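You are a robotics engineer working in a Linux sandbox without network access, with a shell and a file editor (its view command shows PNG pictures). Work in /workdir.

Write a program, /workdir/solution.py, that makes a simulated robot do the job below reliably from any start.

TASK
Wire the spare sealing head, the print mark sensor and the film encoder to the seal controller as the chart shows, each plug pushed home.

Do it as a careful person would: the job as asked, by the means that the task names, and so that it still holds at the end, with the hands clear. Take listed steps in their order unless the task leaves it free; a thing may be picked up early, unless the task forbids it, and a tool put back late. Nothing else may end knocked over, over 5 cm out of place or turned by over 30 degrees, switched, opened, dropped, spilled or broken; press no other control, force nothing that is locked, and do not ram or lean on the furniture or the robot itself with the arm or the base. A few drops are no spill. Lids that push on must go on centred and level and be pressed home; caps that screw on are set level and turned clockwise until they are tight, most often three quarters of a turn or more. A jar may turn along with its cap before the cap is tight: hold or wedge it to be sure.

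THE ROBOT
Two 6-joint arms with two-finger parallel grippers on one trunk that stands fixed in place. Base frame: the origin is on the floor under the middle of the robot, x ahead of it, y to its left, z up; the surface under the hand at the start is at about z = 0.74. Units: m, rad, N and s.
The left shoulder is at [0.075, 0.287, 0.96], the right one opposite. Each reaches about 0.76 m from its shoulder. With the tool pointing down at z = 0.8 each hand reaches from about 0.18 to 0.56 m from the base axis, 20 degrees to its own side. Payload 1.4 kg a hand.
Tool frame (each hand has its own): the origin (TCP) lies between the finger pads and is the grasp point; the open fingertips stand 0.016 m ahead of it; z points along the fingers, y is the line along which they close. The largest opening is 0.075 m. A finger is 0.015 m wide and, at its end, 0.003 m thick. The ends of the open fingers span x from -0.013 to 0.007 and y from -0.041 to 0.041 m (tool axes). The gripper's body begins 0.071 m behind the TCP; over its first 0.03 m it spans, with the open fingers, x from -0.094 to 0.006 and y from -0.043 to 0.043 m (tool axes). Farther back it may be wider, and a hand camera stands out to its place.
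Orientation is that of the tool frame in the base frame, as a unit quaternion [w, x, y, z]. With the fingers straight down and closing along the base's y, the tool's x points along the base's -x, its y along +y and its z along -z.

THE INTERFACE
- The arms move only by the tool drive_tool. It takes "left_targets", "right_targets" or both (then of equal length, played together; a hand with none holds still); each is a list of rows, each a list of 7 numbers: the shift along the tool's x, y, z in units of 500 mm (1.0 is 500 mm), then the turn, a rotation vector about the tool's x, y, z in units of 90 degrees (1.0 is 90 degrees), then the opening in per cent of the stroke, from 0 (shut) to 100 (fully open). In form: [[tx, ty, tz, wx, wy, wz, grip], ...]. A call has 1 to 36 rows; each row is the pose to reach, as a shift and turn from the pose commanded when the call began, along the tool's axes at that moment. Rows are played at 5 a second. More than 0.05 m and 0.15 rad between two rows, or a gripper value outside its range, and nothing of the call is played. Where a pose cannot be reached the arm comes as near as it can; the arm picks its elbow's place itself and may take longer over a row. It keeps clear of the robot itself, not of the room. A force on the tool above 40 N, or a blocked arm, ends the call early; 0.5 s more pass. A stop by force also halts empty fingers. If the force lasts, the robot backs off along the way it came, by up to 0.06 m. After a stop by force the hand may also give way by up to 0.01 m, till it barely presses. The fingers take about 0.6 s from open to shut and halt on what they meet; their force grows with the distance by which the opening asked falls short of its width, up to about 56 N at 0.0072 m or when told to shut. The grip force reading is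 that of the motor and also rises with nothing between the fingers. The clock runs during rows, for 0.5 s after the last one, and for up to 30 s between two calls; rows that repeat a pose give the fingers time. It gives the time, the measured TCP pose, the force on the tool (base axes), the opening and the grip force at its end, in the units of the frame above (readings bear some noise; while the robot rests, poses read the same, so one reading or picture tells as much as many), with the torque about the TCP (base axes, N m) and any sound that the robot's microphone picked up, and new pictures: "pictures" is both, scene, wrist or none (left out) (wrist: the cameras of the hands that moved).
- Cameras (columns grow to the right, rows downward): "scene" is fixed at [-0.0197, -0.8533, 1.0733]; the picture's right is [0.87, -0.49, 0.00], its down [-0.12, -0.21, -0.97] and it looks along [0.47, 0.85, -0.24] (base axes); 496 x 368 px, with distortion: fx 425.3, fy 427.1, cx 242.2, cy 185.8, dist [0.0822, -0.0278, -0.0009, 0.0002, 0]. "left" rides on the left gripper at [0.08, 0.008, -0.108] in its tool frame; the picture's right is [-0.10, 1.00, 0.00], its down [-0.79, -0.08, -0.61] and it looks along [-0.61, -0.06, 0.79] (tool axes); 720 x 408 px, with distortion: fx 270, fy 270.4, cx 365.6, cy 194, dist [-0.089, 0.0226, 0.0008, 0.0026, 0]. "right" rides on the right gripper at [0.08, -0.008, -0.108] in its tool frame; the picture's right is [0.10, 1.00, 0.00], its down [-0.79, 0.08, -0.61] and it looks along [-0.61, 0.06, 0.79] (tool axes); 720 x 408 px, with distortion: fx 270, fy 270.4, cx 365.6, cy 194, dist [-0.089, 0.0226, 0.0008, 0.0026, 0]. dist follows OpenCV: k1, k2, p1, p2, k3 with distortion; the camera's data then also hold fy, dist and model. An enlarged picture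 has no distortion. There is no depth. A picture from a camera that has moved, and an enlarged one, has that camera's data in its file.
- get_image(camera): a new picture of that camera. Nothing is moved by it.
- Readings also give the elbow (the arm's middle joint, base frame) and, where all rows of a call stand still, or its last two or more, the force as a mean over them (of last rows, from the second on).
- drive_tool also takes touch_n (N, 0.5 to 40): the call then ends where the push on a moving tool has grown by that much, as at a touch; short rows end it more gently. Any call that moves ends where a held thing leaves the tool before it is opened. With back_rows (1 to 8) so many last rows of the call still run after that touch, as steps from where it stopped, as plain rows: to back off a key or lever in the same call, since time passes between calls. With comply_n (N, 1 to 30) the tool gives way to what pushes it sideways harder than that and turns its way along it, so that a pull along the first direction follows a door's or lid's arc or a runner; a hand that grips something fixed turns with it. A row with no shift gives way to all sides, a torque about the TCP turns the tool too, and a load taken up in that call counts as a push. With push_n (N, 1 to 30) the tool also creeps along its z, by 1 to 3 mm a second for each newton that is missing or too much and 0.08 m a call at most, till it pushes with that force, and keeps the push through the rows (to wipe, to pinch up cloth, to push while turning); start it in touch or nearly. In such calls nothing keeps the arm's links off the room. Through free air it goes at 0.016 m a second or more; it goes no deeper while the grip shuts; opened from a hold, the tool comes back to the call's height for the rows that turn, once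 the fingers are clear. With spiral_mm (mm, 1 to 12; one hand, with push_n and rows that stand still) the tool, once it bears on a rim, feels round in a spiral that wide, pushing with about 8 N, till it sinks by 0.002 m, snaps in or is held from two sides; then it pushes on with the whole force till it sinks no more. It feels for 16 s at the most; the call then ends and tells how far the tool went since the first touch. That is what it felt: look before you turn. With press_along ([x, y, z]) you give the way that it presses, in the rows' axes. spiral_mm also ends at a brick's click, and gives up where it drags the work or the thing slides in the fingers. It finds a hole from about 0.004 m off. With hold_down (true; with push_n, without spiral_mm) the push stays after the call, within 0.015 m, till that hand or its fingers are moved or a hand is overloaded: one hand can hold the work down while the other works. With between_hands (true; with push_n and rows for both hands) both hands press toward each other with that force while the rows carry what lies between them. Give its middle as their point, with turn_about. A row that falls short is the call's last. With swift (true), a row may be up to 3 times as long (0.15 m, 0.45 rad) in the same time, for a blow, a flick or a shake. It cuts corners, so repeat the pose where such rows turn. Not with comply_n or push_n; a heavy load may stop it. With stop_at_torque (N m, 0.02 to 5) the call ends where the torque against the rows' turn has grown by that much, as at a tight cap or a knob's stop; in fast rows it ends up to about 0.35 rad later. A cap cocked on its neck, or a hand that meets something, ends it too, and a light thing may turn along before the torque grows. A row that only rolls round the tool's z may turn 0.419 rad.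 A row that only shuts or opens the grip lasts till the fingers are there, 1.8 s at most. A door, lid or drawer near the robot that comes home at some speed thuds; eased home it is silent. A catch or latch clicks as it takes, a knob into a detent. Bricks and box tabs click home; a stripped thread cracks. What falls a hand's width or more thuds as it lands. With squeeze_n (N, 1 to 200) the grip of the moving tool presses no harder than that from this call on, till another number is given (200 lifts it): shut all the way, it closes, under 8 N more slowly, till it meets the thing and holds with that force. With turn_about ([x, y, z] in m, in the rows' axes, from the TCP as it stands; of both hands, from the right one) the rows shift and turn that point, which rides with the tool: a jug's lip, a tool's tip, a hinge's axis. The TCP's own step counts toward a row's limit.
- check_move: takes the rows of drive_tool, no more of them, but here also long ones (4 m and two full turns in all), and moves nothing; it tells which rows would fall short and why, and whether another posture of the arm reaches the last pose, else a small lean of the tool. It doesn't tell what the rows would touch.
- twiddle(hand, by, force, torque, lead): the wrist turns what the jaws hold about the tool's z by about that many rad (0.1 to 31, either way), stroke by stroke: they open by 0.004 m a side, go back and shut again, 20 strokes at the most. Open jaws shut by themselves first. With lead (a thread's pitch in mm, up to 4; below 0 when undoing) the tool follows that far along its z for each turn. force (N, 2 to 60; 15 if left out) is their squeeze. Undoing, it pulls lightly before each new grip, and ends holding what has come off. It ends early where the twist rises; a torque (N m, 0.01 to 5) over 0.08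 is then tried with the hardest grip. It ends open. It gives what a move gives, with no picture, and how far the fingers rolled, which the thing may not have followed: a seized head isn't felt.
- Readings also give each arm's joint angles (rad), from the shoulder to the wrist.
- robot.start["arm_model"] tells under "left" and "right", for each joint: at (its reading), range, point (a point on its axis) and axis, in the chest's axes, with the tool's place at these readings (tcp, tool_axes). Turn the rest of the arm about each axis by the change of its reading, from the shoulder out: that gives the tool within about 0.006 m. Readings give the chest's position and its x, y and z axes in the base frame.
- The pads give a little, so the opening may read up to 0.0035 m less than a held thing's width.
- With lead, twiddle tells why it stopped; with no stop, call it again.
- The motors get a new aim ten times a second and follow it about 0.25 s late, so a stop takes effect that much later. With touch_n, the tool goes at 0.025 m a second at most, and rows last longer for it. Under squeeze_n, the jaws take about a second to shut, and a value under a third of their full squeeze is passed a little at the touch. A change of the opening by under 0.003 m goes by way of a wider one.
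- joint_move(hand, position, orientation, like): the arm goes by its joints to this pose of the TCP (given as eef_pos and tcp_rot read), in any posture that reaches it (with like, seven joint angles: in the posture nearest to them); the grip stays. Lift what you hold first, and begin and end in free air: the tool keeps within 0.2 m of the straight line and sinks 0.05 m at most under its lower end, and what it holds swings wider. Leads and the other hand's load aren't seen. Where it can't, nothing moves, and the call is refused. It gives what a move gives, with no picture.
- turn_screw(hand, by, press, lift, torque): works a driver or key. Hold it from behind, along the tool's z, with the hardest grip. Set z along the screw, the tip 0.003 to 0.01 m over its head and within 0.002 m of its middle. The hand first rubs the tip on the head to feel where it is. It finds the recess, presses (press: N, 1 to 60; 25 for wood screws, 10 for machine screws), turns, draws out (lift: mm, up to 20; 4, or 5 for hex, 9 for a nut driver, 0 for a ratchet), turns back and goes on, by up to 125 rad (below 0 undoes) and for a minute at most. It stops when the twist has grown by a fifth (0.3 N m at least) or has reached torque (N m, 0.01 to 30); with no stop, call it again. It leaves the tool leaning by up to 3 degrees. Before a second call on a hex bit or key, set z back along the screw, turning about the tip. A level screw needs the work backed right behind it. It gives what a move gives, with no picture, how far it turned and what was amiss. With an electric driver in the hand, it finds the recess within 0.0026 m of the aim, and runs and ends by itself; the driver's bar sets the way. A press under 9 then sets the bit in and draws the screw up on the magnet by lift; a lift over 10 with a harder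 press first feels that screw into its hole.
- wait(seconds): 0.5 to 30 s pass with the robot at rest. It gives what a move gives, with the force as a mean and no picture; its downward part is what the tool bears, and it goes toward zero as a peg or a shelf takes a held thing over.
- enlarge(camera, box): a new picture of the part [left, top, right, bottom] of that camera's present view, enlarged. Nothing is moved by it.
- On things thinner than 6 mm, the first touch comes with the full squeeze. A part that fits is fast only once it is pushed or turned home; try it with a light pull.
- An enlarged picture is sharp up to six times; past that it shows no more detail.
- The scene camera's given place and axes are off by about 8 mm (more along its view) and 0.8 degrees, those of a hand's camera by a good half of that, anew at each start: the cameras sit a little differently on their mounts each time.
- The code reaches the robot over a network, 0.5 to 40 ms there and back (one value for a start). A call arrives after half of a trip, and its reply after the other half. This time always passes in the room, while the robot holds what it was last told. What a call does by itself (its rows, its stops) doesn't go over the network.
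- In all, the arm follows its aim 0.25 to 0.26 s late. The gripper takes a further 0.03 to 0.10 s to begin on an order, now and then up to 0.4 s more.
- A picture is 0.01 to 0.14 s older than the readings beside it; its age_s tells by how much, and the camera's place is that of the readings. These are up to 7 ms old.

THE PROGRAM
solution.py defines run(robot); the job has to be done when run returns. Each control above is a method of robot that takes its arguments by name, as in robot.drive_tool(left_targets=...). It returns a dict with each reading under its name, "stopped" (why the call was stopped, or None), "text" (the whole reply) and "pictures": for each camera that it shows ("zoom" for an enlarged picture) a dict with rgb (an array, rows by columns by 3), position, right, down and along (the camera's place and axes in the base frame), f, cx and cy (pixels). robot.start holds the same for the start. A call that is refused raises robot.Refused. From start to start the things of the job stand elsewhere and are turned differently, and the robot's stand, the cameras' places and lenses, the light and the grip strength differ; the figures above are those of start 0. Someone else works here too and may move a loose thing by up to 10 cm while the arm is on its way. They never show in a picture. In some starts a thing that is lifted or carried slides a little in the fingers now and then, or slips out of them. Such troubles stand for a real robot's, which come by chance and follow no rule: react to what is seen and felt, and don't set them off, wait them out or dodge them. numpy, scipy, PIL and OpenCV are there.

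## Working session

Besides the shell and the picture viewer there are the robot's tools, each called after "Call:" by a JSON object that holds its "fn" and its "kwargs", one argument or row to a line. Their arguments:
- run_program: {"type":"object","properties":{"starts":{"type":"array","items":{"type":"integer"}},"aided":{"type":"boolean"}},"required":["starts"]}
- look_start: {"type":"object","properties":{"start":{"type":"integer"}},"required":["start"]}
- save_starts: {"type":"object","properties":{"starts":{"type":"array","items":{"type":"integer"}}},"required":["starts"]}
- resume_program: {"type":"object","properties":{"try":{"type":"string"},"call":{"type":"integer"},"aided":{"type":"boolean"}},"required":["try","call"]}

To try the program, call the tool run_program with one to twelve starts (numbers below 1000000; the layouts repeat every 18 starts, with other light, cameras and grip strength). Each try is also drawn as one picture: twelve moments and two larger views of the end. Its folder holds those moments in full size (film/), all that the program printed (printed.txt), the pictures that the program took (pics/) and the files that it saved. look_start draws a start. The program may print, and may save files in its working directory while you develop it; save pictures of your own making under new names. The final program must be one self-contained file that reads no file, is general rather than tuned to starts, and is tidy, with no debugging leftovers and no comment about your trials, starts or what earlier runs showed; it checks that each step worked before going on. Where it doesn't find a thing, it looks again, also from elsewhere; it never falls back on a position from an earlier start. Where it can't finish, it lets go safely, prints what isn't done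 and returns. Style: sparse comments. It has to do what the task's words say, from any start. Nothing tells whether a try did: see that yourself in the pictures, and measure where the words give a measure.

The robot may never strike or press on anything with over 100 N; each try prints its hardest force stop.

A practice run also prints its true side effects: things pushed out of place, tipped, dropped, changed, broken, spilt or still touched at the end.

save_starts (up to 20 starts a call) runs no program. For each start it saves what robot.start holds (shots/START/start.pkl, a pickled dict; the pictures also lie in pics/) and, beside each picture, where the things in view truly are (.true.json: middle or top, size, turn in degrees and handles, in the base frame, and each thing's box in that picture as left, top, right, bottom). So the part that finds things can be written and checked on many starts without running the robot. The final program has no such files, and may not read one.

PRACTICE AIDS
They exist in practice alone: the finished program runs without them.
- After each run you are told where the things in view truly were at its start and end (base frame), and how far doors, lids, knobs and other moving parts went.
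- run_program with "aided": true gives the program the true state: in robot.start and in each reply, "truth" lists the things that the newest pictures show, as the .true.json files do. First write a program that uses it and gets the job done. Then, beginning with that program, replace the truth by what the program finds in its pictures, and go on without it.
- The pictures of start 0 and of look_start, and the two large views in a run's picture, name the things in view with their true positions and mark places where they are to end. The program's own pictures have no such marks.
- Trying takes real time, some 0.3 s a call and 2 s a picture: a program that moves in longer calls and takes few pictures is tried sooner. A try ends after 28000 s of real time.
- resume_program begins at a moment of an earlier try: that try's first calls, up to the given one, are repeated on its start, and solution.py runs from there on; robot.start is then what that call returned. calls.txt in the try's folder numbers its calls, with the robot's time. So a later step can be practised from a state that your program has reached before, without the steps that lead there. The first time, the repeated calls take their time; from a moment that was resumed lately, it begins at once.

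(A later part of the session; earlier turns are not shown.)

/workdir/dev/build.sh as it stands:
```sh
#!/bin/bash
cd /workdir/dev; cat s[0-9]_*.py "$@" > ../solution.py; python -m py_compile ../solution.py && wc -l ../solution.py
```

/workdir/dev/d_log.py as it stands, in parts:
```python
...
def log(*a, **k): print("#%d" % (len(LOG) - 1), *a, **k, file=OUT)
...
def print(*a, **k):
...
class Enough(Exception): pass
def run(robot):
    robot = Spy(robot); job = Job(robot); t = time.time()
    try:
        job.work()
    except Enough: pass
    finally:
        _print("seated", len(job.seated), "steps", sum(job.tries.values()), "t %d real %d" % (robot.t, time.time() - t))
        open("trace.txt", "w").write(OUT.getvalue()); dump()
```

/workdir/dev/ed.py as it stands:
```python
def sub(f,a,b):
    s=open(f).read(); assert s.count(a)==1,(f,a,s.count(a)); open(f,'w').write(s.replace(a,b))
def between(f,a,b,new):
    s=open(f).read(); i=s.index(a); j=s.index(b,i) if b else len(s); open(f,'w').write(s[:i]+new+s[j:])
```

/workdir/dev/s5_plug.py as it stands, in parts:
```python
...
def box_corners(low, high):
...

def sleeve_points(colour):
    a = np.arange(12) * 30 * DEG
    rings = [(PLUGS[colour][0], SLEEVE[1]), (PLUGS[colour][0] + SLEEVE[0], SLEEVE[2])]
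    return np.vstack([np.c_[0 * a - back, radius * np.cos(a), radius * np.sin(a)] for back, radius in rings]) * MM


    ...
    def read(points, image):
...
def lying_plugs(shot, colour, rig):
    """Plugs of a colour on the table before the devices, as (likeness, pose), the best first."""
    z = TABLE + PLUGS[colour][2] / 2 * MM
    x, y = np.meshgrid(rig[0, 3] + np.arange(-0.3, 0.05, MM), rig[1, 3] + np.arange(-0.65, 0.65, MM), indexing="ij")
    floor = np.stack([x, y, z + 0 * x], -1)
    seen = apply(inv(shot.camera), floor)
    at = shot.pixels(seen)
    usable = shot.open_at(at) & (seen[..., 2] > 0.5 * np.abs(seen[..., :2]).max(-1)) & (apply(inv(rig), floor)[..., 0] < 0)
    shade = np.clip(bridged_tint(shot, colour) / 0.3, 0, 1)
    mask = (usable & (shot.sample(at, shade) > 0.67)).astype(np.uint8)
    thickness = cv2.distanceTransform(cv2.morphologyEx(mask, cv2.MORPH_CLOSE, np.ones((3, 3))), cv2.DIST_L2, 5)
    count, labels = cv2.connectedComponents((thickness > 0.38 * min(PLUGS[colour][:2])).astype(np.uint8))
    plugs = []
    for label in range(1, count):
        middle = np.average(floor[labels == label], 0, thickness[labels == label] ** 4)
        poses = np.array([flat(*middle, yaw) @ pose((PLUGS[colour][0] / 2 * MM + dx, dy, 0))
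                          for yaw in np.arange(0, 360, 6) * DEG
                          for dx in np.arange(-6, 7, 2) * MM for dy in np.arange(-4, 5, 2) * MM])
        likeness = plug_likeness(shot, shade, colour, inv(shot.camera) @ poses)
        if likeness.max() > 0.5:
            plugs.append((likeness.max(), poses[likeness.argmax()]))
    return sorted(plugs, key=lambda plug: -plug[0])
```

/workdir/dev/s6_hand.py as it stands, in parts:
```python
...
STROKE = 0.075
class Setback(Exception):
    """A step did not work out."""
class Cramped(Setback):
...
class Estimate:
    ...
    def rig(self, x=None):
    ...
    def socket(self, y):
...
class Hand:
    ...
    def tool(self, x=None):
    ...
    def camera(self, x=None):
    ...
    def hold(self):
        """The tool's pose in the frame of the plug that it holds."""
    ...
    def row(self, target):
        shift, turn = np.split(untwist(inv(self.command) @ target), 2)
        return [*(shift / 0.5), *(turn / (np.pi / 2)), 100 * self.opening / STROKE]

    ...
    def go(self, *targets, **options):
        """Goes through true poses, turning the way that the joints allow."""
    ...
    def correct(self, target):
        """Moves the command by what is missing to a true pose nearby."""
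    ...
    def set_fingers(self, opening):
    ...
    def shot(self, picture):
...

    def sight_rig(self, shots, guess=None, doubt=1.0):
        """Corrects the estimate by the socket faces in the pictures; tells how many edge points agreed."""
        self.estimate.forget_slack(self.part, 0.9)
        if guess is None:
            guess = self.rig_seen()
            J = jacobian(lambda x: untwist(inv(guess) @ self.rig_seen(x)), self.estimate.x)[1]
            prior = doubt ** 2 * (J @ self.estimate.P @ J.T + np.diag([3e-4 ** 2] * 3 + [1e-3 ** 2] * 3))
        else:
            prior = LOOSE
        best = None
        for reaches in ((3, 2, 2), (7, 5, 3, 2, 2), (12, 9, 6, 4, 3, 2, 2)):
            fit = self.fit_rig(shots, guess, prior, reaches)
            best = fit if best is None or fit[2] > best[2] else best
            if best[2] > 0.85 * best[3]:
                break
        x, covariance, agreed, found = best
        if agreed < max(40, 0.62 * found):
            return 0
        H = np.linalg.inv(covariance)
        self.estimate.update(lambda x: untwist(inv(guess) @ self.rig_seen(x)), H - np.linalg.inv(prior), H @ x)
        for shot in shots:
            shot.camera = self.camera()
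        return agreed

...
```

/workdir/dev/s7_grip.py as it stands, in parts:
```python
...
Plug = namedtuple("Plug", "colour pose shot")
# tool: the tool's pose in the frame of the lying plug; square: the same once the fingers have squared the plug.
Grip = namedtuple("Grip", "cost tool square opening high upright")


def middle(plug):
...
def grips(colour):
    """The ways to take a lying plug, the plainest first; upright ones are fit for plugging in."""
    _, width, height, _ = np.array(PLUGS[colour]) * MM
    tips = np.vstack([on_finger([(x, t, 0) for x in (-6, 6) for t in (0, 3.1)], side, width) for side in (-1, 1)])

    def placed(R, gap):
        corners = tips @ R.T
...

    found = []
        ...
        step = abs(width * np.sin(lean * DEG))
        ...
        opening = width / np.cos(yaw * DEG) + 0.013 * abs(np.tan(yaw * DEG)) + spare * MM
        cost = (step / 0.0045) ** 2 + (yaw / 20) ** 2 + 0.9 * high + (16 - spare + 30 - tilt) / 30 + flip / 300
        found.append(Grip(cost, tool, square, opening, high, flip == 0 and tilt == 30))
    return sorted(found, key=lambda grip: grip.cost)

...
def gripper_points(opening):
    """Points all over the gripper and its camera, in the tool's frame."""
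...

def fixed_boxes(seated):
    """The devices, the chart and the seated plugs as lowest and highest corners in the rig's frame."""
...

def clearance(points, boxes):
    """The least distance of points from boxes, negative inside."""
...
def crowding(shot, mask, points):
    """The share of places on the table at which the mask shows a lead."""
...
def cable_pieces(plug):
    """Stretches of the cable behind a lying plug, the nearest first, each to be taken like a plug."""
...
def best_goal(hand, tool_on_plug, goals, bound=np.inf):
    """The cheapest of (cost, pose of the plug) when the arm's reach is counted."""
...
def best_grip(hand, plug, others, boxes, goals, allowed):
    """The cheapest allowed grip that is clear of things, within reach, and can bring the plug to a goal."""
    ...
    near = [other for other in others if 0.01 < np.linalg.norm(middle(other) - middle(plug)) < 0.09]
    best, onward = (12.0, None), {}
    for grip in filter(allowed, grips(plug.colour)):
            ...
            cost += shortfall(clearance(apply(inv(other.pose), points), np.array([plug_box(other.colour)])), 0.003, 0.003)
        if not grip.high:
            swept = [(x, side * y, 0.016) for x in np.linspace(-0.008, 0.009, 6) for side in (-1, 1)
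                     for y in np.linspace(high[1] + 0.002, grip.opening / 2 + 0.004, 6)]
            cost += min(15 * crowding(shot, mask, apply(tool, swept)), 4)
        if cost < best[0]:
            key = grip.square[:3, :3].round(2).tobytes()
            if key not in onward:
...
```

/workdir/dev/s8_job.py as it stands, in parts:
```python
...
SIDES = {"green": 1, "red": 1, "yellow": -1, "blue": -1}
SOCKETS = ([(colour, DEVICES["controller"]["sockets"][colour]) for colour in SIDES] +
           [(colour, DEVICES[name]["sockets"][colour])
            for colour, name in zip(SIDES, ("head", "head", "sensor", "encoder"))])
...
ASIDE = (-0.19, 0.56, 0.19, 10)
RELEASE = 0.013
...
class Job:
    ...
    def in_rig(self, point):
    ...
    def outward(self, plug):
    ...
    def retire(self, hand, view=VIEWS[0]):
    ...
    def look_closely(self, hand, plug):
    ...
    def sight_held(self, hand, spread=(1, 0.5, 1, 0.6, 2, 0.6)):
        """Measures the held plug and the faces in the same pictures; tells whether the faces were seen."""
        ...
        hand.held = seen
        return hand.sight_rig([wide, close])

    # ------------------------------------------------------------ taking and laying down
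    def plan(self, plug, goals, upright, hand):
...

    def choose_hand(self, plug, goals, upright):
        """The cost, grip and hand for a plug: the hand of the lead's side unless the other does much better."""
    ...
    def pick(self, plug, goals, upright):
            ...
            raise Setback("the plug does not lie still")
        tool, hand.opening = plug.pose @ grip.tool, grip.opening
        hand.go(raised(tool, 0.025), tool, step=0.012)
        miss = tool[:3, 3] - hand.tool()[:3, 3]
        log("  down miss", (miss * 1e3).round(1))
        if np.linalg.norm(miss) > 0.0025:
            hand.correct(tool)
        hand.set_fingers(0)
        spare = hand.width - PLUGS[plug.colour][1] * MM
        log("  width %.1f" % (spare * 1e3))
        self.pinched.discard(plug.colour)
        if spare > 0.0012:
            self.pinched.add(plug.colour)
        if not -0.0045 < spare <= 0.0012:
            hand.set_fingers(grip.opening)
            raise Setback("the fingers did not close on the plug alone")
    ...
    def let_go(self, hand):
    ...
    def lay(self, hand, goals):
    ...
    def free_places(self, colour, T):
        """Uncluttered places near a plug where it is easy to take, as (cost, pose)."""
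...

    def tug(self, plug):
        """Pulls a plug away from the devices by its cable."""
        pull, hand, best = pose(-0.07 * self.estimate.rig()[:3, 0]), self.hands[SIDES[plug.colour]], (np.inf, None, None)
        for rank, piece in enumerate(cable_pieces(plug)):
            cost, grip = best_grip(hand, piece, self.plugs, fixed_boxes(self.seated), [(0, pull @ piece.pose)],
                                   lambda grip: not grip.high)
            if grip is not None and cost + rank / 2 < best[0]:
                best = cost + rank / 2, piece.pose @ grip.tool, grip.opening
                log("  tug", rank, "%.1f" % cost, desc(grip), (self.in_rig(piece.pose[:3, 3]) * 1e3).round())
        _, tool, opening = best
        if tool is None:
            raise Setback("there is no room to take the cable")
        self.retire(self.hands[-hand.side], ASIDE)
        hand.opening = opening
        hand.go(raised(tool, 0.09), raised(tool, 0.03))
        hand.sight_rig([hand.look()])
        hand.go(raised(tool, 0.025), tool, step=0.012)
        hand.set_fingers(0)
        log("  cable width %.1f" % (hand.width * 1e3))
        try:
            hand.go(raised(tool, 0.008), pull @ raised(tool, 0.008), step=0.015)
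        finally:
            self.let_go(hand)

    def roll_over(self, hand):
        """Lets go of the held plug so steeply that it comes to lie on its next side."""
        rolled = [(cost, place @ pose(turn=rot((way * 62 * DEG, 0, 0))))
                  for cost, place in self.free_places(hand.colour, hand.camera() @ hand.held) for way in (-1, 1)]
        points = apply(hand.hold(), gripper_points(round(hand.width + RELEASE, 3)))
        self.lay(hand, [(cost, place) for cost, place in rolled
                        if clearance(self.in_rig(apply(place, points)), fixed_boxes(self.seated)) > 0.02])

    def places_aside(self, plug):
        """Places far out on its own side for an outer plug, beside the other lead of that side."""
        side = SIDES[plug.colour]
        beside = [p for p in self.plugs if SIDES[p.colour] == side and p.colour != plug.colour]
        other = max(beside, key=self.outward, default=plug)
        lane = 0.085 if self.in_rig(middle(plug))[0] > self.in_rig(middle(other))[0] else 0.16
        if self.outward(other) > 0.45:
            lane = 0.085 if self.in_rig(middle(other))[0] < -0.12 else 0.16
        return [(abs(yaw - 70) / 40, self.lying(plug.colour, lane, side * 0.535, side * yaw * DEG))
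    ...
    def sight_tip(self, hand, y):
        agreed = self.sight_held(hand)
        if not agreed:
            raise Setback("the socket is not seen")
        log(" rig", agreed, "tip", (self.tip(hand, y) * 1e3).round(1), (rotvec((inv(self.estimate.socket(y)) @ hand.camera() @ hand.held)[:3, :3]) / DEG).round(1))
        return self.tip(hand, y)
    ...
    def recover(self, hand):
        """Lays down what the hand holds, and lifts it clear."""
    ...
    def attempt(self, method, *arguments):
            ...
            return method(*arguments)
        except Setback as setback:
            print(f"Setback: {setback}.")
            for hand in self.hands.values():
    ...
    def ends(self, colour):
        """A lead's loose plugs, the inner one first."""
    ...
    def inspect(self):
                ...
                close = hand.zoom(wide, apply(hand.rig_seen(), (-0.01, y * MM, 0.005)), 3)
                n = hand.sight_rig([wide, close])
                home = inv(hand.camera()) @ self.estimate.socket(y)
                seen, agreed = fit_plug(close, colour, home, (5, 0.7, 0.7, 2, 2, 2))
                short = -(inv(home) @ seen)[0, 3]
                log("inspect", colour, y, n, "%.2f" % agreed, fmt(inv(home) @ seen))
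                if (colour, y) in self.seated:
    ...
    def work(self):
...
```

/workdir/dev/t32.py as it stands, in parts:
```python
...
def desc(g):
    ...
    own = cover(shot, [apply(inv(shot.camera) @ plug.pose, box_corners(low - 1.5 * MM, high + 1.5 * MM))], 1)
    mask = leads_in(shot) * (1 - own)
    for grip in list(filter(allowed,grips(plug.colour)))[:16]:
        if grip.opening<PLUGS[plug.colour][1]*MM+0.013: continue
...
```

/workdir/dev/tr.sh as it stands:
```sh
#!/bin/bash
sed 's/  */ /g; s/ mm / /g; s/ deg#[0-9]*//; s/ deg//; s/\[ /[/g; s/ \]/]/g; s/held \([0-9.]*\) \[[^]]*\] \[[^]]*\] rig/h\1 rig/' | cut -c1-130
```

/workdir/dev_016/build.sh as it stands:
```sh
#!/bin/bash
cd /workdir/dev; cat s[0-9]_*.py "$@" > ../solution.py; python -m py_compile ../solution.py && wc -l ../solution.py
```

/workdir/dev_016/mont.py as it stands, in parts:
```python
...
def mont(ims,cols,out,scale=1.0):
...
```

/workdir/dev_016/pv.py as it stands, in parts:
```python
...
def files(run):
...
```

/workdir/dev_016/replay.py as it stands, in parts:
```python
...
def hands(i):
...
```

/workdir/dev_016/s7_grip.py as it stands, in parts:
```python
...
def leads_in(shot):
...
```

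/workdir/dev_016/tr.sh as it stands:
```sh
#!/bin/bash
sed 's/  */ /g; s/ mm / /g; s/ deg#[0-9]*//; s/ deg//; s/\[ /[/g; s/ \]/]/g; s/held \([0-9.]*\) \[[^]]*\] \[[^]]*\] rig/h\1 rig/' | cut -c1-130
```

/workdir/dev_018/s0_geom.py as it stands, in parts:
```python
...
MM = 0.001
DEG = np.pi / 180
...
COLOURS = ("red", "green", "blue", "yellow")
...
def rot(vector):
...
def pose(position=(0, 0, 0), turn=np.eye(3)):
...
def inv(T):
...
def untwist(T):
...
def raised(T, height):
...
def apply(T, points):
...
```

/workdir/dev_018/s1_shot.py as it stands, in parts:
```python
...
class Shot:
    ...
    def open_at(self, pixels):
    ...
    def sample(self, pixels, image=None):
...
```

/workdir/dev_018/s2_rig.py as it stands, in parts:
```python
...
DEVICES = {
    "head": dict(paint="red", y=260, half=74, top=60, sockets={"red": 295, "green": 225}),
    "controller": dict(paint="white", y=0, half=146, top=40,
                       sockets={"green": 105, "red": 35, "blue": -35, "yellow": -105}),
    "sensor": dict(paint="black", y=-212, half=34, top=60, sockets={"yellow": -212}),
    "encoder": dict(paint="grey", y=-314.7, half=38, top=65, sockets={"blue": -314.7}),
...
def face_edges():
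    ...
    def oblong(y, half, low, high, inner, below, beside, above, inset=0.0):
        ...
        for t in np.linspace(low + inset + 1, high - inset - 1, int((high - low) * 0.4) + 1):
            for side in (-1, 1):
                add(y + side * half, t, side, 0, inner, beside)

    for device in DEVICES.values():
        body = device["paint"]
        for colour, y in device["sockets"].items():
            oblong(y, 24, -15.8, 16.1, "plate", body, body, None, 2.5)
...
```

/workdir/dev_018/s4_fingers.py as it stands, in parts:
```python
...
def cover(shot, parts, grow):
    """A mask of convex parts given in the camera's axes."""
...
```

```bash
cd /workdir/dev; python - <<'E'
from ed import *
between('s7_grip.py','''        if not grip.high:
            swept''','''        if cost < best[0]:
            key''','''        for side in (-1, 1):
            swept = [(x, side * y, 0.016) for y in np.linspace(high[1] + 0.002, grip.opening / 2 + 0.004, 6)
                     for x in np.linspace(-0.008, 0.009, 6)]
            if apply(grip.tool, swept[:6])[:, 2].min() < low[2] + 0.0045:
                cost += min(15 * crowding(shot, mask, apply(tool, swept)), 4)
''')
# move fixed_boxes to the rig section
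s=open('s7_grip.py').read(); i=s.index('def fixed_boxes'); j=s.index('def clearance'); fb=s[i:j]; open('s7_grip.py','w').write(s[:i]+s[j:])
sub('s5_plug.py','def sleeve_points(colour):',fb+'def sleeve_points(colour):')
sub('s5_plug.py','np.arange(-0.3, 0.05, MM)','np.arange(-0.3, 0.08, MM)')
sub('s5_plug.py','''    usable = shot.open_at(at) & (seen[..., 2] > 0.5 * np.abs(seen[..., :2]).max(-1)) & (apply(inv(rig), floor)[..., 0] < 0)
''','''    devices = cover(shot, [apply(inv(shot.camera) @ rig, box_corners(*box)) for box in fixed_boxes([])], 1)
    free = (apply(inv(rig), floor)[..., 0] < 0) | (shot.sample(at, devices) == 0)
    usable = free & shot.open_at(at) & (seen[..., 2] > 0.5 * np.abs(seen[..., :2]).max(-1))
''')
sub('s5_plug.py','Plugs of a colour on the table before the devices','Plugs of a colour on the table')
between('s8_job.py','''        hand.go(raised(tool, 0.025), tool, step=0.012)
        hand.set_fingers(0)
        log("  cable''','''    def roll_over''','''        hand.go(raised(tool, 0.025), tool, step=0.012)
        for depth in (0.001, 0.004, 0.007):
            hand.correct(raised(tool, -depth))
            hand.set_fingers(0)
            log("  cable width %.1f" % (hand.width * 1e3), ((tool[:3, 3] - hand.tool()[:3, 3]) * 1e3).round(1))
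            if hand.width > 0.002:
                with suppress(Setback):
                    hand.go(raised(tool, 0.008), pull @ raised(tool, 0.008), step=0.015)
                break
            hand.set_fingers(opening)
        self.let_go(hand)

''')
E
python t32.py 019_start15 49 2 | grep -E "^(left|right)"; cat t31.py
```

```text
left red [-0.184 -0.182 -0.029] -96.0 2.5423944851851132 y0 l9 t30  44
right red [-0.184 -0.182 -0.029] -96.0 2.2572557084912983 y12 l-9 t30  53
from replay import *
import time
# detection on all 18 start surveys: found / true, false ones, covered flags
for i in range(18):
    L,est,Hs=hands(i); T=truth(i); best={}; false=[]; cov=set()
    for h,H in Hs.items():
        s=H.shot(L[1][2]['pictures'][h]); t=np.median(s.rgb[30:150,120:600],(0,1))+1; H.gains=t.mean()/t
        s=H.shot(L[1][2]['pictures'][h]); H.sight_rig([s])
        for c in COLOURS:
            for lk,P in lying_plugs(s,c,est.rig()):
                d=[np.linalg.norm((P-Q)[:2,3]) for Q in T[c]]
                if min(d)>0.03: false.append((c[0],round(lk,2),(P[:2,3]*1e3).round()))
                else:
                    k=c[0]+str(np.argmin(d)); best[k]=max(best.get(k,0),lk)
                    if is_covered(Plug(c,P,s)): cov.add(k+h[0])
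    print(i,len(best),'%.2f'%min(best.values()),false,cov)
```

```bash
cd /workdir/dev; python - <<'E'
from ed import *
sub('s7_grip.py','''    mask = leads_in(shot) * (1 - own)
''','''    mask = np.maximum(leads_in(shot) * (1 - own), leads_in(shot, set(COLOURS) - {plug.colour}) * (plug.colour in COLOURS))
''')
between('s8_job.py','''    def choose_hand(''','''        tool, hand.opening = plug.pose''','''    def choose_hand(self, plug, goals, upright, hand=None):
        """The cost, grip and hand for a plug: the given hand, or that of the lead's side, unless the other does better."""
        margin, hand = (1.5, hand) if hand else (0.5, self.hands[SIDES[plug.colour]])
        other = self.hands[-hand.side]
        cost, grip = self.plan(plug, goals, upright, hand)
        if cost > margin and other.held is None:
            other_cost, other_grip = self.plan(plug, goals, upright, other)
            if other_cost + margin < cost:
                return other_cost, other_grip, other
        return cost, grip, hand

    def hover(self, plug, goals, upright):
        """Brings a hand over a plug and settles the grip from there; gives the hand, the grip and the plug as seen."""
        _, grip, hand = self.choose_hand(plug, goals, upright)
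        for look in range(4):
            if grip is None:
                raise Cramped(plug)
            if hand.side != SIDES[plug.colour] or self.outward(plug) < 0:
                self.retire(self.hands[-hand.side], ASIDE)
            hand.opening, aimed, looking = grip.opening, plug.pose @ grip.tool, hand
            hand.go(raised(aimed, 0.09), raised(aimed, 0.03))
            before, plug = plug, self.look_closely(hand, plug)
            if look == 0 or np.linalg.norm(middle(plug) - middle(before)) > 0.012:
                cost, grip, hand = self.choose_hand(plug, goals, upright, hand)
                log("  grip %.1f" % cost, hand.name, desc(grip))
            if grip is not None and hand is looking:
                shift, turn = np.split(untwist(inv(aimed) @ plug.pose @ grip.tool), 2)
                if np.linalg.norm(shift) < 0.02 and np.linalg.norm(turn) < 20 * DEG:
                    return hand, grip, plug
            looking.go(raised(aimed, 0.09))
            if hand is not looking:
                self.retire(looking)
        raise Setback("the plug does not lie still")

    def pick(self, plug, goals, upright):
        hand, grip, plug = self.hover(plug, goals, upright)
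''')
E
python t32.py 019_start15 49 2 | grep -E "^(left|right)"; python t32.py 019_start15 54 2 | grep -E "^(left|right|div)"; python t31.py
```

```text
left red [-0.184 -0.182 -0.029] -96.0 2.5423944851851132 y0 l9 t30  44
right red [-0.184 -0.182 -0.029] -96.0 2.2572557084912983 y12 l-9 t30  53
left red [-0.193 -0.186 -0.024] -99.95823960791526 4.4437227024350925 y12 l0 t30 H53
right red [-0.193 -0.186 -0.024] -99.95823960791526 3.3926612500375084 y24 l0 t30 H59
0 8 0.80 [] set()
1 8 0.81 [] set()
2 8 0.81 [] set()
3 8 0.83 [] set()
4 7 0.83 [] {'g1r'}
5 8 0.83 [] set()
6 7 0.85 [] set()
7 8 0.76 [] set()
8 8 0.79 [] set()
9 8 0.79 [] set()
10 4 0.91 [('r', np.float32(0.84), array([365., 385.])), ('g', np.float32(0.91), array([464., 328.])), ('y', np.float32(0.94), array([416., 253.])), ('g', np.float32(0.8), array([464., 332.])), ('y', np.float32(0.85), array([416., 258.]))] set()
11 8 0.81 [('g', np.float32(0.58), array([388., 316.]))] set()
12 8 0.82 [] set()
13 8 0.83 [] set()
14 8 0.77 [] set()
15 8 0.84 [] set()
16 8 0.83 [] set()
17 8 0.83 [] set()
```

```bash
cd /workdir/dev; cat > d_tug.py <<'E'
MODE = []
_ws, _ns, _ps = Job.wiring_steps, Job.next_step, Job.parting_steps
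def _steps(self, side):
    if MODE[0] == "tug":
        return [s for s in _ws(self, side) if side == 1 and s[1].__name__ != "draw_out" and s[2].colour == "green"]
    return [s for s in _ws(self, side) if s[2].colour == "blue"]
Job.wiring_steps = _steps
Job.parting_steps = lambda self: _ps(self) if MODE[0] == "tug" else []
def _roll(self, plug):
    self.roll_over(self.pick(plug, [(0, self.estimate.socket(-35))], True))
def _next(self):
    if not MODE:
        g = self.in_rig(middle(self.ends("green")[-1]))
        MODE.append("tug" if g[0] > -0.04 and g[1] < 0.24 else "roll"); log("MODE", MODE)
    if MODE[0] == "roll" and len(MODE) == 1:
        MODE.append(1); log("STEP roll")
        return self._roll, self.ends("blue")[-1]
    step = _ns(self)
    if step is None: raise Enough()
    return step
Job.next_step, Job._roll = _next, _roll
E
./build.sh d_log.py d_tug.py
```

```text
1532 ../solution.py
```

Call:
{"fn": "run_program", "kwargs": {
  "starts": [2,8,13,14,17]
}}

```text
start 2: the program ran to its end; ended at 478 s after 208 calls; force stops 0; side effects: none; picture: runs/020_start2/film.png
truly, at the start (base frame, m): green probe lead middle [0.428, 0.039, 0.743]; green plug middle [0.44, 0.265, 0.747], turned -3.0 degrees; green plug middle [0.417, -0.188, 0.747], turned 177.0 degrees; red heater lead middle [0.376, 0.174, 0.743]; red plug middle [0.413, 0.401, 0.748], turned -9.0 degrees; red plug middle [0.34, -0.053, 0.748], turned 171.0 degrees; blue encoder lead middle [0.295, 0.076, 0.743]; blue plug middle [0.288, 0.302, 0.747], turned 2.0 degrees; blue plug middle [0.303, -0.151, 0.747], turned -178.0 degrees; yellow eye lead middle [0.39, -0.084, 0.743]; yellow plug middle [0.361, 0.139, 0.748], turned 7.0 degrees; yellow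 plug middle [0.418, -0.307, 0.747], turned -173.0 degrees
truly, at the end (base frame, m): green probe lead middle [0.348, 0.2, 0.76]; green plug middle [0.46, 0.265, 0.778], turned -90.0 degrees; green plug middle [0.46, 0.145, 0.778], turned -90.0 degrees; red heater lead middle [0.332, 0.355, 0.743]; red plug middle [0.39, 0.576, 0.748], turned -19.0 degrees; red plug middle [0.31, 0.128, 0.748], turned -177.0 degrees; blue encoder lead middle [0.292, 0.075, 0.743]; blue plug middle [0.284, 0.301, 0.747], turned -3.0 degrees; blue plug middle [0.303, -0.151, 0.747], turned -178.0 degrees; yellow eye lead middle [0.355, -0.269, 0.743]; yellow plug middle [0.339, -0.045, 0.747], turned 5.0 degrees; yellow plug middle [0.39, -0.49, 0.747], turned -164.0 degrees
Setback: the fingers did not close on the plug alone.
Setback: the fingers did not close on the plug alone.
Setback: there is no room to take the plug.
seated 2 steps 8 t 475 real 798

start 8: the program ran to its end; ended at 222 s after 124 calls; force stops 0; side effects: none; picture: runs/020_start8/film.png
truly, at the start (base frame, m): green probe lead middle [0.437, -0.11, 0.743]; green plug middle [0.438, 0.116, 0.747], turned 0.0 degrees; green plug middle [0.436, -0.337, 0.747], turned 180.0 degrees; red heater lead middle [0.31, -0.046, 0.744]; red plug middle [0.275, 0.181, 0.748], turned 6.0 degrees; red plug middle [0.358, -0.27, 0.748], turned -165.0 degrees; blue encoder lead middle [0.397, -0.254, 0.743]; blue plug middle [0.351, -0.034, 0.751], turned 10.0 degrees; blue plug middle [0.45, -0.474, 0.747], turned -167.0 degrees; yellow eye lead middle [0.337, -0.141, 0.743]; yellow plug middle [0.357, 0.083, 0.747], turned -5.0 degrees; yellow plug middle [0.317, -0.365, 0.747],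 turned 174.0 degrees
truly, at the end (base frame, m): green probe lead middle [0.357, 0.066, 0.758]; green plug middle [0.46, 0.115, 0.778], turned -90.0 degrees; green plug middle [0.46, -0.005, 0.778], turned -90.0 degrees; red heater lead middle [0.309, -0.046, 0.744]; red plug middle [0.275, 0.181, 0.748], turned 5.0 degrees; red plug middle [0.358, -0.27, 0.748], turned -165.0 degrees; blue encoder lead middle [0.39, -0.233, 0.743]; blue plug middle [0.326, -0.015, 0.747], turned 21.0 degrees; blue plug middle [0.445, -0.454, 0.747], turned -167.0 degrees; yellow eye lead middle [0.333, -0.141, 0.743]; yellow plug middle [0.307, 0.075, 0.747], turned 26.0 degrees; yellow plug middle [0.317, -0.365, 0.747], turned 174.0 degrees
Setback: the fingers did not close on the plug alone.
Setback: the fingers did not close on the plug alone.
Setback: the plug sits badly in the fingers.
seated 2 steps 5 t 219 real 445

start 13: the program ran to its end; ended at 204 s after 152 calls; force stops 0; side effects: none; picture: runs/020_start13/film.png
truly, at the start (base frame, m): green probe lead middle [0.454, 0.084, 0.743]; green plug middle [0.444, 0.309, 0.747], turned 0.0 degrees; green plug middle [0.5, -0.137, 0.747], turned -163.0 degrees; red heater lead middle [0.389, 0.1, 0.743]; red plug middle [0.391, 0.33, 0.748], turned 0.0 degrees; red plug middle [0.387, -0.129, 0.748], turned 180.0 degrees; blue encoder lead middle [0.327, 0.069, 0.743]; blue plug middle [0.338, 0.295, 0.747], turned -3.0 degrees; blue plug middle [0.316, -0.157, 0.747], turned 177.0 degrees; yellow eye lead middle [0.424, -0.094, 0.743]; yellow plug middle [0.407, 0.13, 0.747], turned 5.0 degrees; yellow plug middle [0.443, -0.318, 0.747], turned -175.0 degrees
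truly, at the end (base frame, m): green probe lead middle [0.454, 0.084, 0.743]; green plug middle [0.444, 0.309, 0.747], turned 0.0 degrees; green plug middle [0.5, -0.137, 0.747], turned -163.0 degrees; red heater lead middle [0.389, 0.1, 0.743]; red plug middle [0.391, 0.33, 0.748], turned 0.0 degrees; red plug middle [0.387, -0.129, 0.748], turned 180.0 degrees; blue encoder lead middle [0.409, -0.136, 0.757]; blue plug middle [0.509, 0.005, 0.778], turned -90.0 degrees; blue plug middle [0.509, -0.275, 0.778], turned -90.0 degrees; yellow eye lead middle [0.424, -0.094, 0.743]; yellow plug middle [0.407, 0.13, 0.747], turned 5.0 degrees; yellow plug middle [0.443, -0.318, 0.747], turned -175.0 degrees
Setback: the place is out of reach.
seated 2 steps 2 t 200 real 419

start 14: the program ran to its end; ended at 145 s after 86 calls; force stops 0; side effects: none; picture: runs/020_start14/film.png
truly, at the start (base frame, m): green probe lead middle [0.479, -0.004, 0.743]; green plug middle [0.461, 0.222, 0.747], turned 5.0 degrees; green plug middle [0.497, -0.231, 0.747], turned -175.0 degrees; red heater lead middle [0.389, 0.009, 0.743]; red plug middle [0.386, 0.239, 0.748], turned 1.0 degrees; red plug middle [0.392, -0.22, 0.748], turned -179.0 degrees; blue encoder lead middle [0.324, -0.128, 0.743]; blue plug middle [0.342, 0.098, 0.747], turned -5.0 degrees; blue plug middle [0.306, -0.354, 0.747], turned 175.0 degrees; yellow eye lead middle [0.449, -0.08, 0.743]; yellow plug middle [0.416, 0.142, 0.747], turned 8.0 degrees; yellow plug middle [0.482, -0.303, 0.747], turned -172.0 degrees
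truly, at the end (base frame, m): green probe lead middle [0.479, -0.004, 0.743]; green plug middle [0.461, 0.222, 0.747], turned 5.0 degrees; green plug middle [0.497, -0.231, 0.747], turned -175.0 degrees; red heater lead middle [0.389, 0.009, 0.743]; red plug middle [0.386, 0.239, 0.748], turned 1.0 degrees; red plug middle [0.392, -0.22, 0.748], turned -179.0 degrees; blue encoder lead middle [0.41, -0.236, 0.757]; blue plug middle [0.509, -0.095, 0.778], turned -90.0 degrees; blue plug middle [0.509, -0.375, 0.778], turned -90.0 degrees; yellow eye lead middle [0.449, -0.08, 0.743]; yellow plug middle [0.416, 0.142, 0.747], turned 8.0 degrees; yellow plug middle [0.482, -0.303, 0.747], turned -172.0 degrees
seated 2 steps 2 t 142 real 288

start 17: the program ran to its end; ended at 157 s after 95 calls; force stops 0; side effects: none; picture: runs/020_start17/film.png
truly, at the start (base frame, m): green probe lead middle [0.473, 0.096, 0.743]; green plug middle [0.459, 0.323, 0.747], turned 4.0 degrees; green plug middle [0.488, -0.13, 0.747], turned -176.0 degrees; red heater lead middle [0.372, 0.109, 0.744]; red plug middle [0.41, 0.335, 0.748], turned -7.0 degrees; red plug middle [0.307, -0.11, 0.748], turned 157.0 degrees; blue encoder lead middle [0.36, -0.039, 0.743]; blue plug middle [0.34, 0.187, 0.747], turned 5.0 degrees; blue plug middle [0.381, -0.264, 0.747], turned -173.0 degrees; yellow eye lead middle [0.427, -0.031, 0.743]; yellow plug middle [0.412, 0.193, 0.747], turned 4.0 degrees; yellow plug middle [0.441, -0.256, 0.747], turned -176.0 degrees
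truly, at the end (base frame, m): green probe lead middle [0.473, 0.096, 0.743]; green plug middle [0.459, 0.323, 0.747], turned 4.0 degrees; green plug middle [0.488, -0.13, 0.747], turned -176.0 degrees; red heater lead middle [0.397, 0.107, 0.744]; red plug middle [0.41, 0.335, 0.748], turned -7.0 degrees; red plug middle [0.353, -0.113, 0.751], turned 150.0 degrees; blue encoder lead middle [0.41, -0.133, 0.757]; blue plug middle [0.509, 0.005, 0.778], turned -90.0 degrees; blue plug middle [0.509, -0.275, 0.778], turned -90.0 degrees; yellow eye lead middle [0.427, -0.031, 0.743]; yellow plug middle [0.412, 0.193, 0.747], turned 4.0 degrees; yellow plug middle [0.441, -0.256, 0.747], turned -176.0 degrees
seated 2 steps 2 t 153 real 321
```

```bash
cd /workdir/runs; for s in 2 8; do echo == $s; grep -E "STEP|survey|!!|grip|trouble|tug|cable|width|miss" 020_start$s/trace.txt | sed -E 's/ [rby]\([^)]*\)//g' | cut -c1-110 | awk '!(/survey/ && /doubt/)'; done;  for s in 13 14 17; do echo == $s; grep -E "STEP|survey|!!|grip|trouble|width|close" 020_start$s/trace.txt | sed -E 's/ [rgy]\([^)]*\)//g' | ../dev/tr.sh; done
```

```text
== 2
#18 survey g(56,-228,-90) g(31,223,84) 
#18 MODE ['tug']
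#18 STEP draw_out ('red', 'yellow') t=31
#21   grip 0.0 right y0 l0 t30  31
#22   down miss [-1.2 -0.4 -2.6]
#24   width -1.0
#28   grip 0.0 left y0 l0 t30  50
#29   down miss [-1.2  0.4 -2.4]
#31   width -1.0
#44 survey g(57,-228,-90) g(34,225,84) 
#44 STEP connect 105 t=82
#48   grip 0.3 left y0 l9 t30  32
#49   down miss [-2.  -0.2 -5.9]
#51   width -0.6
#73 survey g(1,351,48) 
#73 STEP connect 225 t=127
#76   grip 9.7 left y12 l-27 t10  29
#77   down miss [-0.5 -1.7 -2.9]
#79   width -16.0
!! Setback: the fingers did not close on the plug alone.
#84 survey g(-4,354,42) 
#84 STEP connect 225 t=193
#87   grip 7.9 left y12 l-27 t10  29
#88   down miss [ 0.8 -1.  -2.8]
#90   width -16.0
!! Setback: the fingers did not close on the plug alone.
#95 survey g(-7,353,42) 
#95 STEP connect 225 t=251
#98   grip 12.0 left None
!! Setback: there is no room to take the plug.
#99   tug 0 0.0 y0 l0 t30  22 [-25. 328. -34.]
#105   cable width 1.7 [ 0.2 -0.2  0.8]
#108   cable width 1.7 [-5.1  1.4  0.9]
#111   cable width 1.4 [-2.3 -0.3  2.1]
#118 survey g(-9,355,42) 
#118 STEP connect 225 t=319
#121   grip 7.8 left y0 l-27 t10  26
#122   down miss [-0.5 -0.8 -2.7]
#124   width -0.3
#134 survey g(77,374,48) 
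#134 STEP connect 225 t=380
#137   grip 0.0 left y0 l0 t30  32
#138   down miss [-0.7 -1.  -1.5]
#139   width -1.2
#182 survey 
#182 STEP draw_out ('red', 'yellow') t=431
#185   grip 0.0 right y0 l0 t30  31
#186   down miss [-0.9  1.3 -2.5]
#188   width -1.0
#192   grip 0.0 left y0 l0 t30  50
#193   down miss [-0.5 -1.7 -2.7]
#195   width -1.0
#208 survey 
== 8
#18 survey g(38,-227,-84) g(35,227,90) 
#18 MODE ['tug']
#18 STEP connect 105 t=34
#22   grip 1.4 right y0 l9 t30 H32
#23   down miss [-2.5 -0.8 -1.4]
#25   width -0.9
#50 survey 
#56 survey g(-19,381,59) 
#56 STEP connect 225 t=109
#59   grip 3.1 left y-12 l-27 t30  35
#60   down miss [-0.7 -0.6 -3.2]
#62   width -16.0
!! Setback: the fingers did not close on the plug alone.
#67 survey g(-34,369,42) 
#67 STEP connect 225 t=127
#70   grip 4.1 left y-24 l-27 t30  39
#71   down miss [-1.   0.3 -3. ]
#73   width -16.0
!! Setback: the fingers did not close on the plug alone.
#78 survey g(-44,367,29) 
#78 STEP connect 225 t=150
#81   grip 3.2 left y-12 l-27 t30  29
#82   down miss [-0.5 -0.4 -1.9]
#83   width -0.5
!! Setback: the plug sits badly in the fingers.
#97 survey g(67,368,29) 
#97 STEP connect 225 t=183
#100   grip 0.0 left y0 l0 t30  32
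#101   down miss [ 0.   0.2 -2.8]
#103   width -1.0
#124 survey 
== 13
#18 survey b(185,258,84) b(208,-197,-96) 
#18 STEP roll
#22 close 0.77 1 [6.4 0.5 10.2] [-0.3 -1.3 0.7]
#22 grip 0.0 left y0 l0 t30 32
#25 width -1.0
#27 trouble ["left hand out of reach, approached as far as the arm can: row 13 (row 13: the arm would meet the robot's body; short
!! Setback: the place is out of reach.
#35 survey b(187,219,84) b(171,-224,-72) 
#35 STEP connect -35 t=74
#39 close 0.83 1 [-2.2 -0.2 1.] [0.3 0.9 -1.3]
#39 grip 0.0 left y0 l0 t30 32
#42 width -1.0
#104 survey b(163,-255,-41) 
#104 STEP connect -314.7 t=149
#107 close 0.77 1 [-0.5 -0.4 -1.2] [0.7 0.3 -3.1]
#107 grip 0.0 right y0 l0 t30 32
#110 width -1.0
#152 survey 
== 14
#18 survey b(218,-292,-90) b(180,161,84) 
#18 STEP roll
#21 close 0.79 1 [-1. -1.6 -0.6] [2. 0.2 -3.8]
#21 grip 0.0 right y0 l0 t30 32
#23 width -1.0
#30 survey b(174,-325,-48) b(188,101,78) 
#30 STEP connect -35 t=63
#34 close 0.63 1 [-2.7 2.6 0.8] [0.4 1. 2.7]
#34 grip 0.0 right y0 l0 t30 32
#37 width -1.0
#59 survey b(173,-326,-54) 
#59 STEP connect -314.7 t=107
#62 close 0.78 1 [-2.8 1.1 0.9] [-0. 0.9 1.2]
#62 grip 0.0 right y0 l0 t30 32
#65 width -1.0
#86 survey 
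== 17
#18 survey b(184,148,96) b(143,-303,-84) 
#18 STEP roll
#21 close 0.84 1 [-1. 2.2 -0.1] [0. 1. 1.4]
#21 grip 0.0 right y0 l0 t30 32
#24 width -0.9
#31 survey b(153,-396,-72) b(174,55,90) 
#31 STEP connect -35 t=64
#35 close 0.69 1 [-2.3 1.9 0.3] [0.3 0.1 -0.7]
#35 grip 0.0 right y0 l0 t30 32
#38 width -0.9
#64 survey b(155,-392,-78) 
#64 STEP connect -314.7 t=113
#67 close 0.88 1 [0.8 -2.5 -0.4] [0.1 0.2 0.2]
#67 grip 0.0 right y0 l0 t30 32
#70 width -1.0
#95 survey 
```

```bash
cd /workdir/runs; sed -n '/#2[2-9]/p' 020_start14/calls.txt | head -3; sed -n 22,32p 020_start14/calls.txt | cut -c1-160; ls 020_start14/film; cd ../dev; python - <<'E'
import cv2,glob
from mont import mont
from pv import files
L,M=files('020_start14')
ims=[cv2.imread(f) for f in sorted(glob.glob('../runs/020_start14/film/*'))[3:6]]
import numpy as np
ims=[cv2.resize(i,(720,408)) for i in ims]+[np.ascontiguousarray(cv2.imread(M[30])[::-1,::-1])]
mont(ims,2,'../my/m.png',0.8)
E
```

```text
22 49.4 s drive_tool
23 50.9 s drive_tool
24 52.2 s drive_tool
25 57.2 s drive_tool
26 58.8 s drive_tool
27 60.1 s drive_tool
28 63.3 s drive_tool
29 63.3 s get_image
30 66.7 s get_image
31 73.5 s drive_tool
32 77.1 s drive_tool
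00_0s.png
01_30s.png
02_37s.png
03_52s.png
04_67s.png
05_74s.png
06_89s.png
07_94s.png
08_105s.png
09_123s.png
10_130s.png
11_145s.png
```

View /workdir/my/m.png

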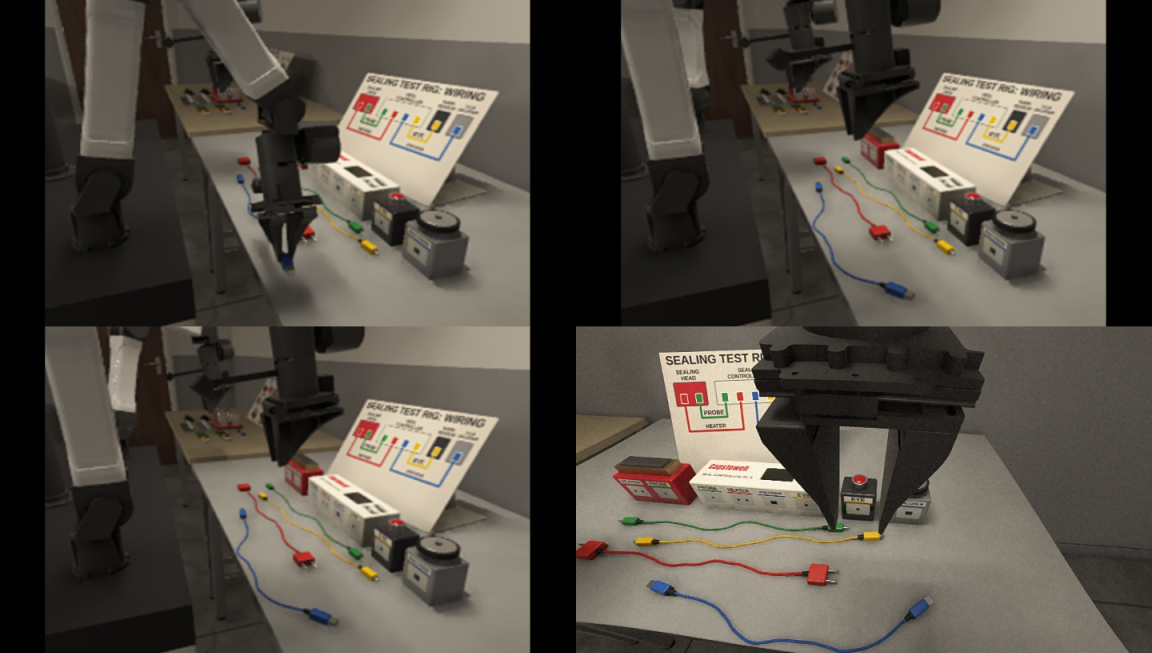

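```bash
cd /workdir/dev; python - <<'E'
from ed import *
sub('s7_grip.py','''        cost = (step / 0.0045) ** 2 + (yaw / 20) ** 2 + 0.9 * high + (16 - spare + 30 - tilt) / 30 + flip / 300
''','''        cost = ((step / 0.0045) ** 2 + (step / 0.006) ** 6 + (yaw / 20) ** 2 + 0.9 * high +
                (16 - spare + 30 - tilt) / 30 + flip / 300)
''')
sub('s8_job.py','''        _, grip, hand = self.choose_hand(plug, goals, upright)
        for look in range(4):
            if grip is None:
                raise Cramped(plug)
''','''        cost, grip, hand = self.choose_hand(plug, goals, upright)
        for look in range(4):
            if grip is None or cost > 5.5 + 3 * self.tries["tug", plug.colour]:
                raise Cramped(plug)
''')
sub('s8_job.py','''            if grip is not None and hand is looking:''','''            if grip is not None and hand is looking and cost <= 5.5 + 3 * self.tries["tug", plug.colour]:''')
between('s8_job.py','''    def tug(self, plug):''','''    def places_aside''','''    def tug(self, plug):
        """Pulls a cramped plug toward the open table by its cable."""
        self.tries["tug", plug.colour] += 1
        hand, options = self.hands[SIDES[plug.colour] if self.outward(plug) > -0.1 else -SIDES[plug.colour]], []
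        away = self.estimate.rig()[:3, 0] * np.clip(-0.11 - self.in_rig(middle(plug))[0], -0.07, 0.07)
        for rank, piece in enumerate(cable_pieces(plug)):
            pull = pose(away - 0.03 * piece.pose[:3, 0])
            cost, grip = best_grip(hand, piece, self.plugs, fixed_boxes(self.seated), [(0, pull @ piece.pose)],
                                   lambda grip: not grip.high)
            if grip is not None:
                options.append((cost + rank / 2, piece.pose @ grip.tool, grip.opening, pull))
                log("  tug", rank, "%.1f" % cost, desc(grip), (self.in_rig(piece.pose[:3, 3]) * 1e3).round())
        if not options:
            raise Setback("there is no room to take the cable")
        _, tool, opening, pull = min(options, key=lambda option: option[0])
        self.retire(self.hands[-hand.side], ASIDE)
        hand.opening = opening
        hand.go(raised(tool, 0.09), raised(tool, 0.03))
        hand.sight_rig([hand.look()])
        hand.go(raised(tool, 0.025), tool, step=0.012)
        for depth in (0.001, 0.004, 0.007):
            hand.correct(raised(tool, -depth))
            hand.set_fingers(0)
            log("  cable width %.1f" % (hand.width * 1e3), ((tool[:3, 3] - hand.tool()[:3, 3]) * 1e3).round(1))
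            if hand.width > 0.0007:
                with suppress(Setback):
                    hand.go(raised(tool, 0.008), pull @ raised(tool, 0.008), step=0.015)
                break
            hand.set_fingers(opening)
        self.let_go(hand)

    def roll_over(self, hand):
        """Lets go of the held plug so steeply that it comes to lie on its next side, by turns to the left and right."""
        self.tries["roll"] += 1
        roll = pose(turn=rot(((-1) ** self.tries["roll"] * 62 * DEG, 0, 0)))
        points = apply(roll @ hand.hold(), gripper_points(round(hand.width + RELEASE, 3)))
        places = [(cost, place @ roll) for cost, place in self.free_places(hand.colour, hand.camera() @ hand.held)
                  if clearance(self.in_rig(apply(place, points)), fixed_boxes(self.seated)) > 0.02]
        self.lay(hand, places)

''')
E
grep -n "def laying" -A6 s8_job.py; grep -n "def best_goal" -A9 s7_grip.py
```

```text
200:    def laying(self, hand, goals):
201-        """The tool's pose for laying the held plug down at the best of the goals."""
202-        tool = best_goal(hand, hand.hold(), goals)[1] @ hand.hold()
203-        lowest = apply(tool, gripper_points(round(hand.width + RELEASE, 3)))[:, 2].min()
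204-        return raised(tool, max(0.001, TABLE + 0.002 - lowest))
205-
206-    def lay(self, hand, goals):
90:def best_goal(hand, tool_on_plug, goals, bound=np.inf):
91-    """The cheapest of (cost, pose of the plug) when the arm's reach is counted."""
92-    best = bound, None
93-    for cost, goal in sorted(goals, key=lambda goal: goal[0]):
94-        if cost >= best[0]:
95-            break
96-        best = min(best, (cost + reach_cost(hand, goal @ tool_on_plug), goal), key=lambda goal: goal[0])
97-    return best
98-
99-
```

```bash
cd /workdir/dev; python - <<'E'
from ed import *
sub('s8_job.py','''        tool = best_goal(hand, hand.hold(), goals)[1] @ hand.hold()
''','''        if not goals:
            raise Setback("there is no place to lay the plug")
        tool = best_goal(hand, hand.hold(), goals)[1] @ hand.hold()
''')
sub('s8_job.py','''        for look in range(4):
            if grip is None or cost > 5.5 + 3 * self.tries["tug", plug.colour]:
''','''        limit = min(5.5 + 3 * self.tries["tug", plug.colour], NO_GRIP)
        for look in range(4):
            if cost >= limit:
''')
sub('s8_job.py','''            if grip is not None and hand is looking and cost <= 5.5 + 3 * self.tries["tug", plug.colour]:''','''            if cost < limit and hand is looking:''')
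sub('s7_grip.py','best, onward = (12.0, None), {}','best, onward = (NO_GRIP, None), {}')
sub('s7_grip.py','''Grip = namedtuple("Grip", "cost tool square opening high upright")
''','''Grip = namedtuple("Grip", "cost tool square opening high upright")
NO_GRIP = 12.0
''')
sub('s6_hand.py','100 * self.opening / STROKE]','100 * min(self.opening / STROKE, 1)]')
sub('s6_hand.py','def sight_rig(self, shots, guess=None, doubt=1.0):','def sight_rig(self, shots, guess=None):')
sub('s6_hand.py','prior = doubt ** 2 * (J @ self.estimate.P @ J.T + np.diag([3e-4 ** 2] * 3 + [1e-3 ** 2] * 3))','prior = J @ self.estimate.P @ J.T + np.diag([3e-4 ** 2] * 3 + [1e-3 ** 2] * 3)')
sub('s8_job.py','''        except Setback as setback:
''','''        except (Setback, self.robot.Refused, np.linalg.LinAlgError) as setback:
''')
sub('s8_job.py','''                n = hand.sight_rig([wide, close])
''','''                hand.sight_rig([wide, close])
''')
sub('s8_job.py','log("inspect", colour, y, n, ','log("inspect", colour, y, ')
sub('s8_job.py','''        agreed = self.sight_held(hand)
        if not agreed:
''','''        if not self.sight_held(hand):
''')
sub('s8_job.py','log(" rig", agreed, "tip"','log(" rig", "tip"')
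open('s9_run.py','w').write('''

def run(robot):
    job = Job(robot)
    try:
        job.work()
    except Exception as error:
        print(f"Stopped: {error!r}")
        for hand in job.hands.values():
            with suppress(robot.Refused):
                job.recover(hand)
    for name, device in DEVICES.items():
        for colour, y in device["sockets"].items():
            if (colour, y) not in job.seated:
                print(f"Not done: the {colour} plug is not home in the {name}.")
''')
E
cat > d_test.py <<'E'
_insp = Job.inspect
FORCED = []
def _inspect(self):
    out = _insp(self)
    if not FORCED and len(self.seated) == 8:
        k = int(abs(self.robot.start["left_eef_pos"][0]) * 1e4) % 8
        colour, y = SOCKETS[k]; FORCED.append(k); log("STEP forced", colour, y)
        self.seated.remove((colour, y))
        return [(Plug(colour, self.estimate.socket(y), self.overviews[self.hands[SIDES[colour]]]), y)]
    return out
Job.inspect = _inspect
E
./build.sh d_log.py d_test.py; python stats.py 018 | tail -12
```

```text
1545 ../solution.py
g 22 entries 28 failed 6 strokes [(1, 22)] calls [33. 67. 82.] hold x [-31.7  -30.6  -28.25 -26.91 -25.2 ] z [10.1 12.1 17.6] room [3.3  4.85 6.7 ]
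   failed: [('start11', [-3.9, -0.4, 0.3], 2.0), ('start2', [-4.3, -0.5, 0.5], 3.3), ('start2', [-3.5, 1.2, 0.9], 3.0), ('start3', [-2.4, 0.0, 0.9], 1.8), ('start3', [-4.2, 0.1, 0.9], 1.4), ('start7', [-4.1, 0.9, 0.4], 3.8)]
r 25 entries 30 failed 3 strokes [(1, 19), (2, 6)] calls [ 33.  58. 121.] hold x [-32.3  -31.16 -28.6  -26.26 -25.8 ] z [ 8.8 10.8 15. ] room [4.2 5.  6.6]
   failed: [('start11', [-6.0, -0.2, 0.9], 3.5), ('start6', [-3.7, -0.4, 1.0], 3.6), ('start7', [-4.5, 0.2, 0.1], 3.0)]
b 24 entries 31 failed 7 strokes [(1, 24)] calls [30.5 68.7 81. ] hold x [-31.   -29.37 -28.25 -26.66 -24.1 ] z [ 9.6 11.5 16.7] room [4.4 5.  6.1]
   failed: [('start14', [-3.3, -0.1, 0.9], 2.1), ('start17', [-3.4, -0.3, -0.4], 3.8), ('start17', [-2.9, 1.0, 0.5], 3.4), ('start7', [-2.5, -0.3, -0.1], 2.2), ('start7', [-3.8, -0.4, 0.3], 2.8), ('start7', [-4.9, -0.6, -0.0], 2.8), ('start8', [-3.0, 0.3, 0.2], 3.8)]
y 24 entries 24 failed 0 strokes [(1, 24)] calls [28.  39.1 49. ] hold x [-30.2  -29.1  -28.15 -26.83 -26.7 ] z [ 9.5  10.75 13.9 ] room [4.9  5.18 6.5 ]
   failed: []
```

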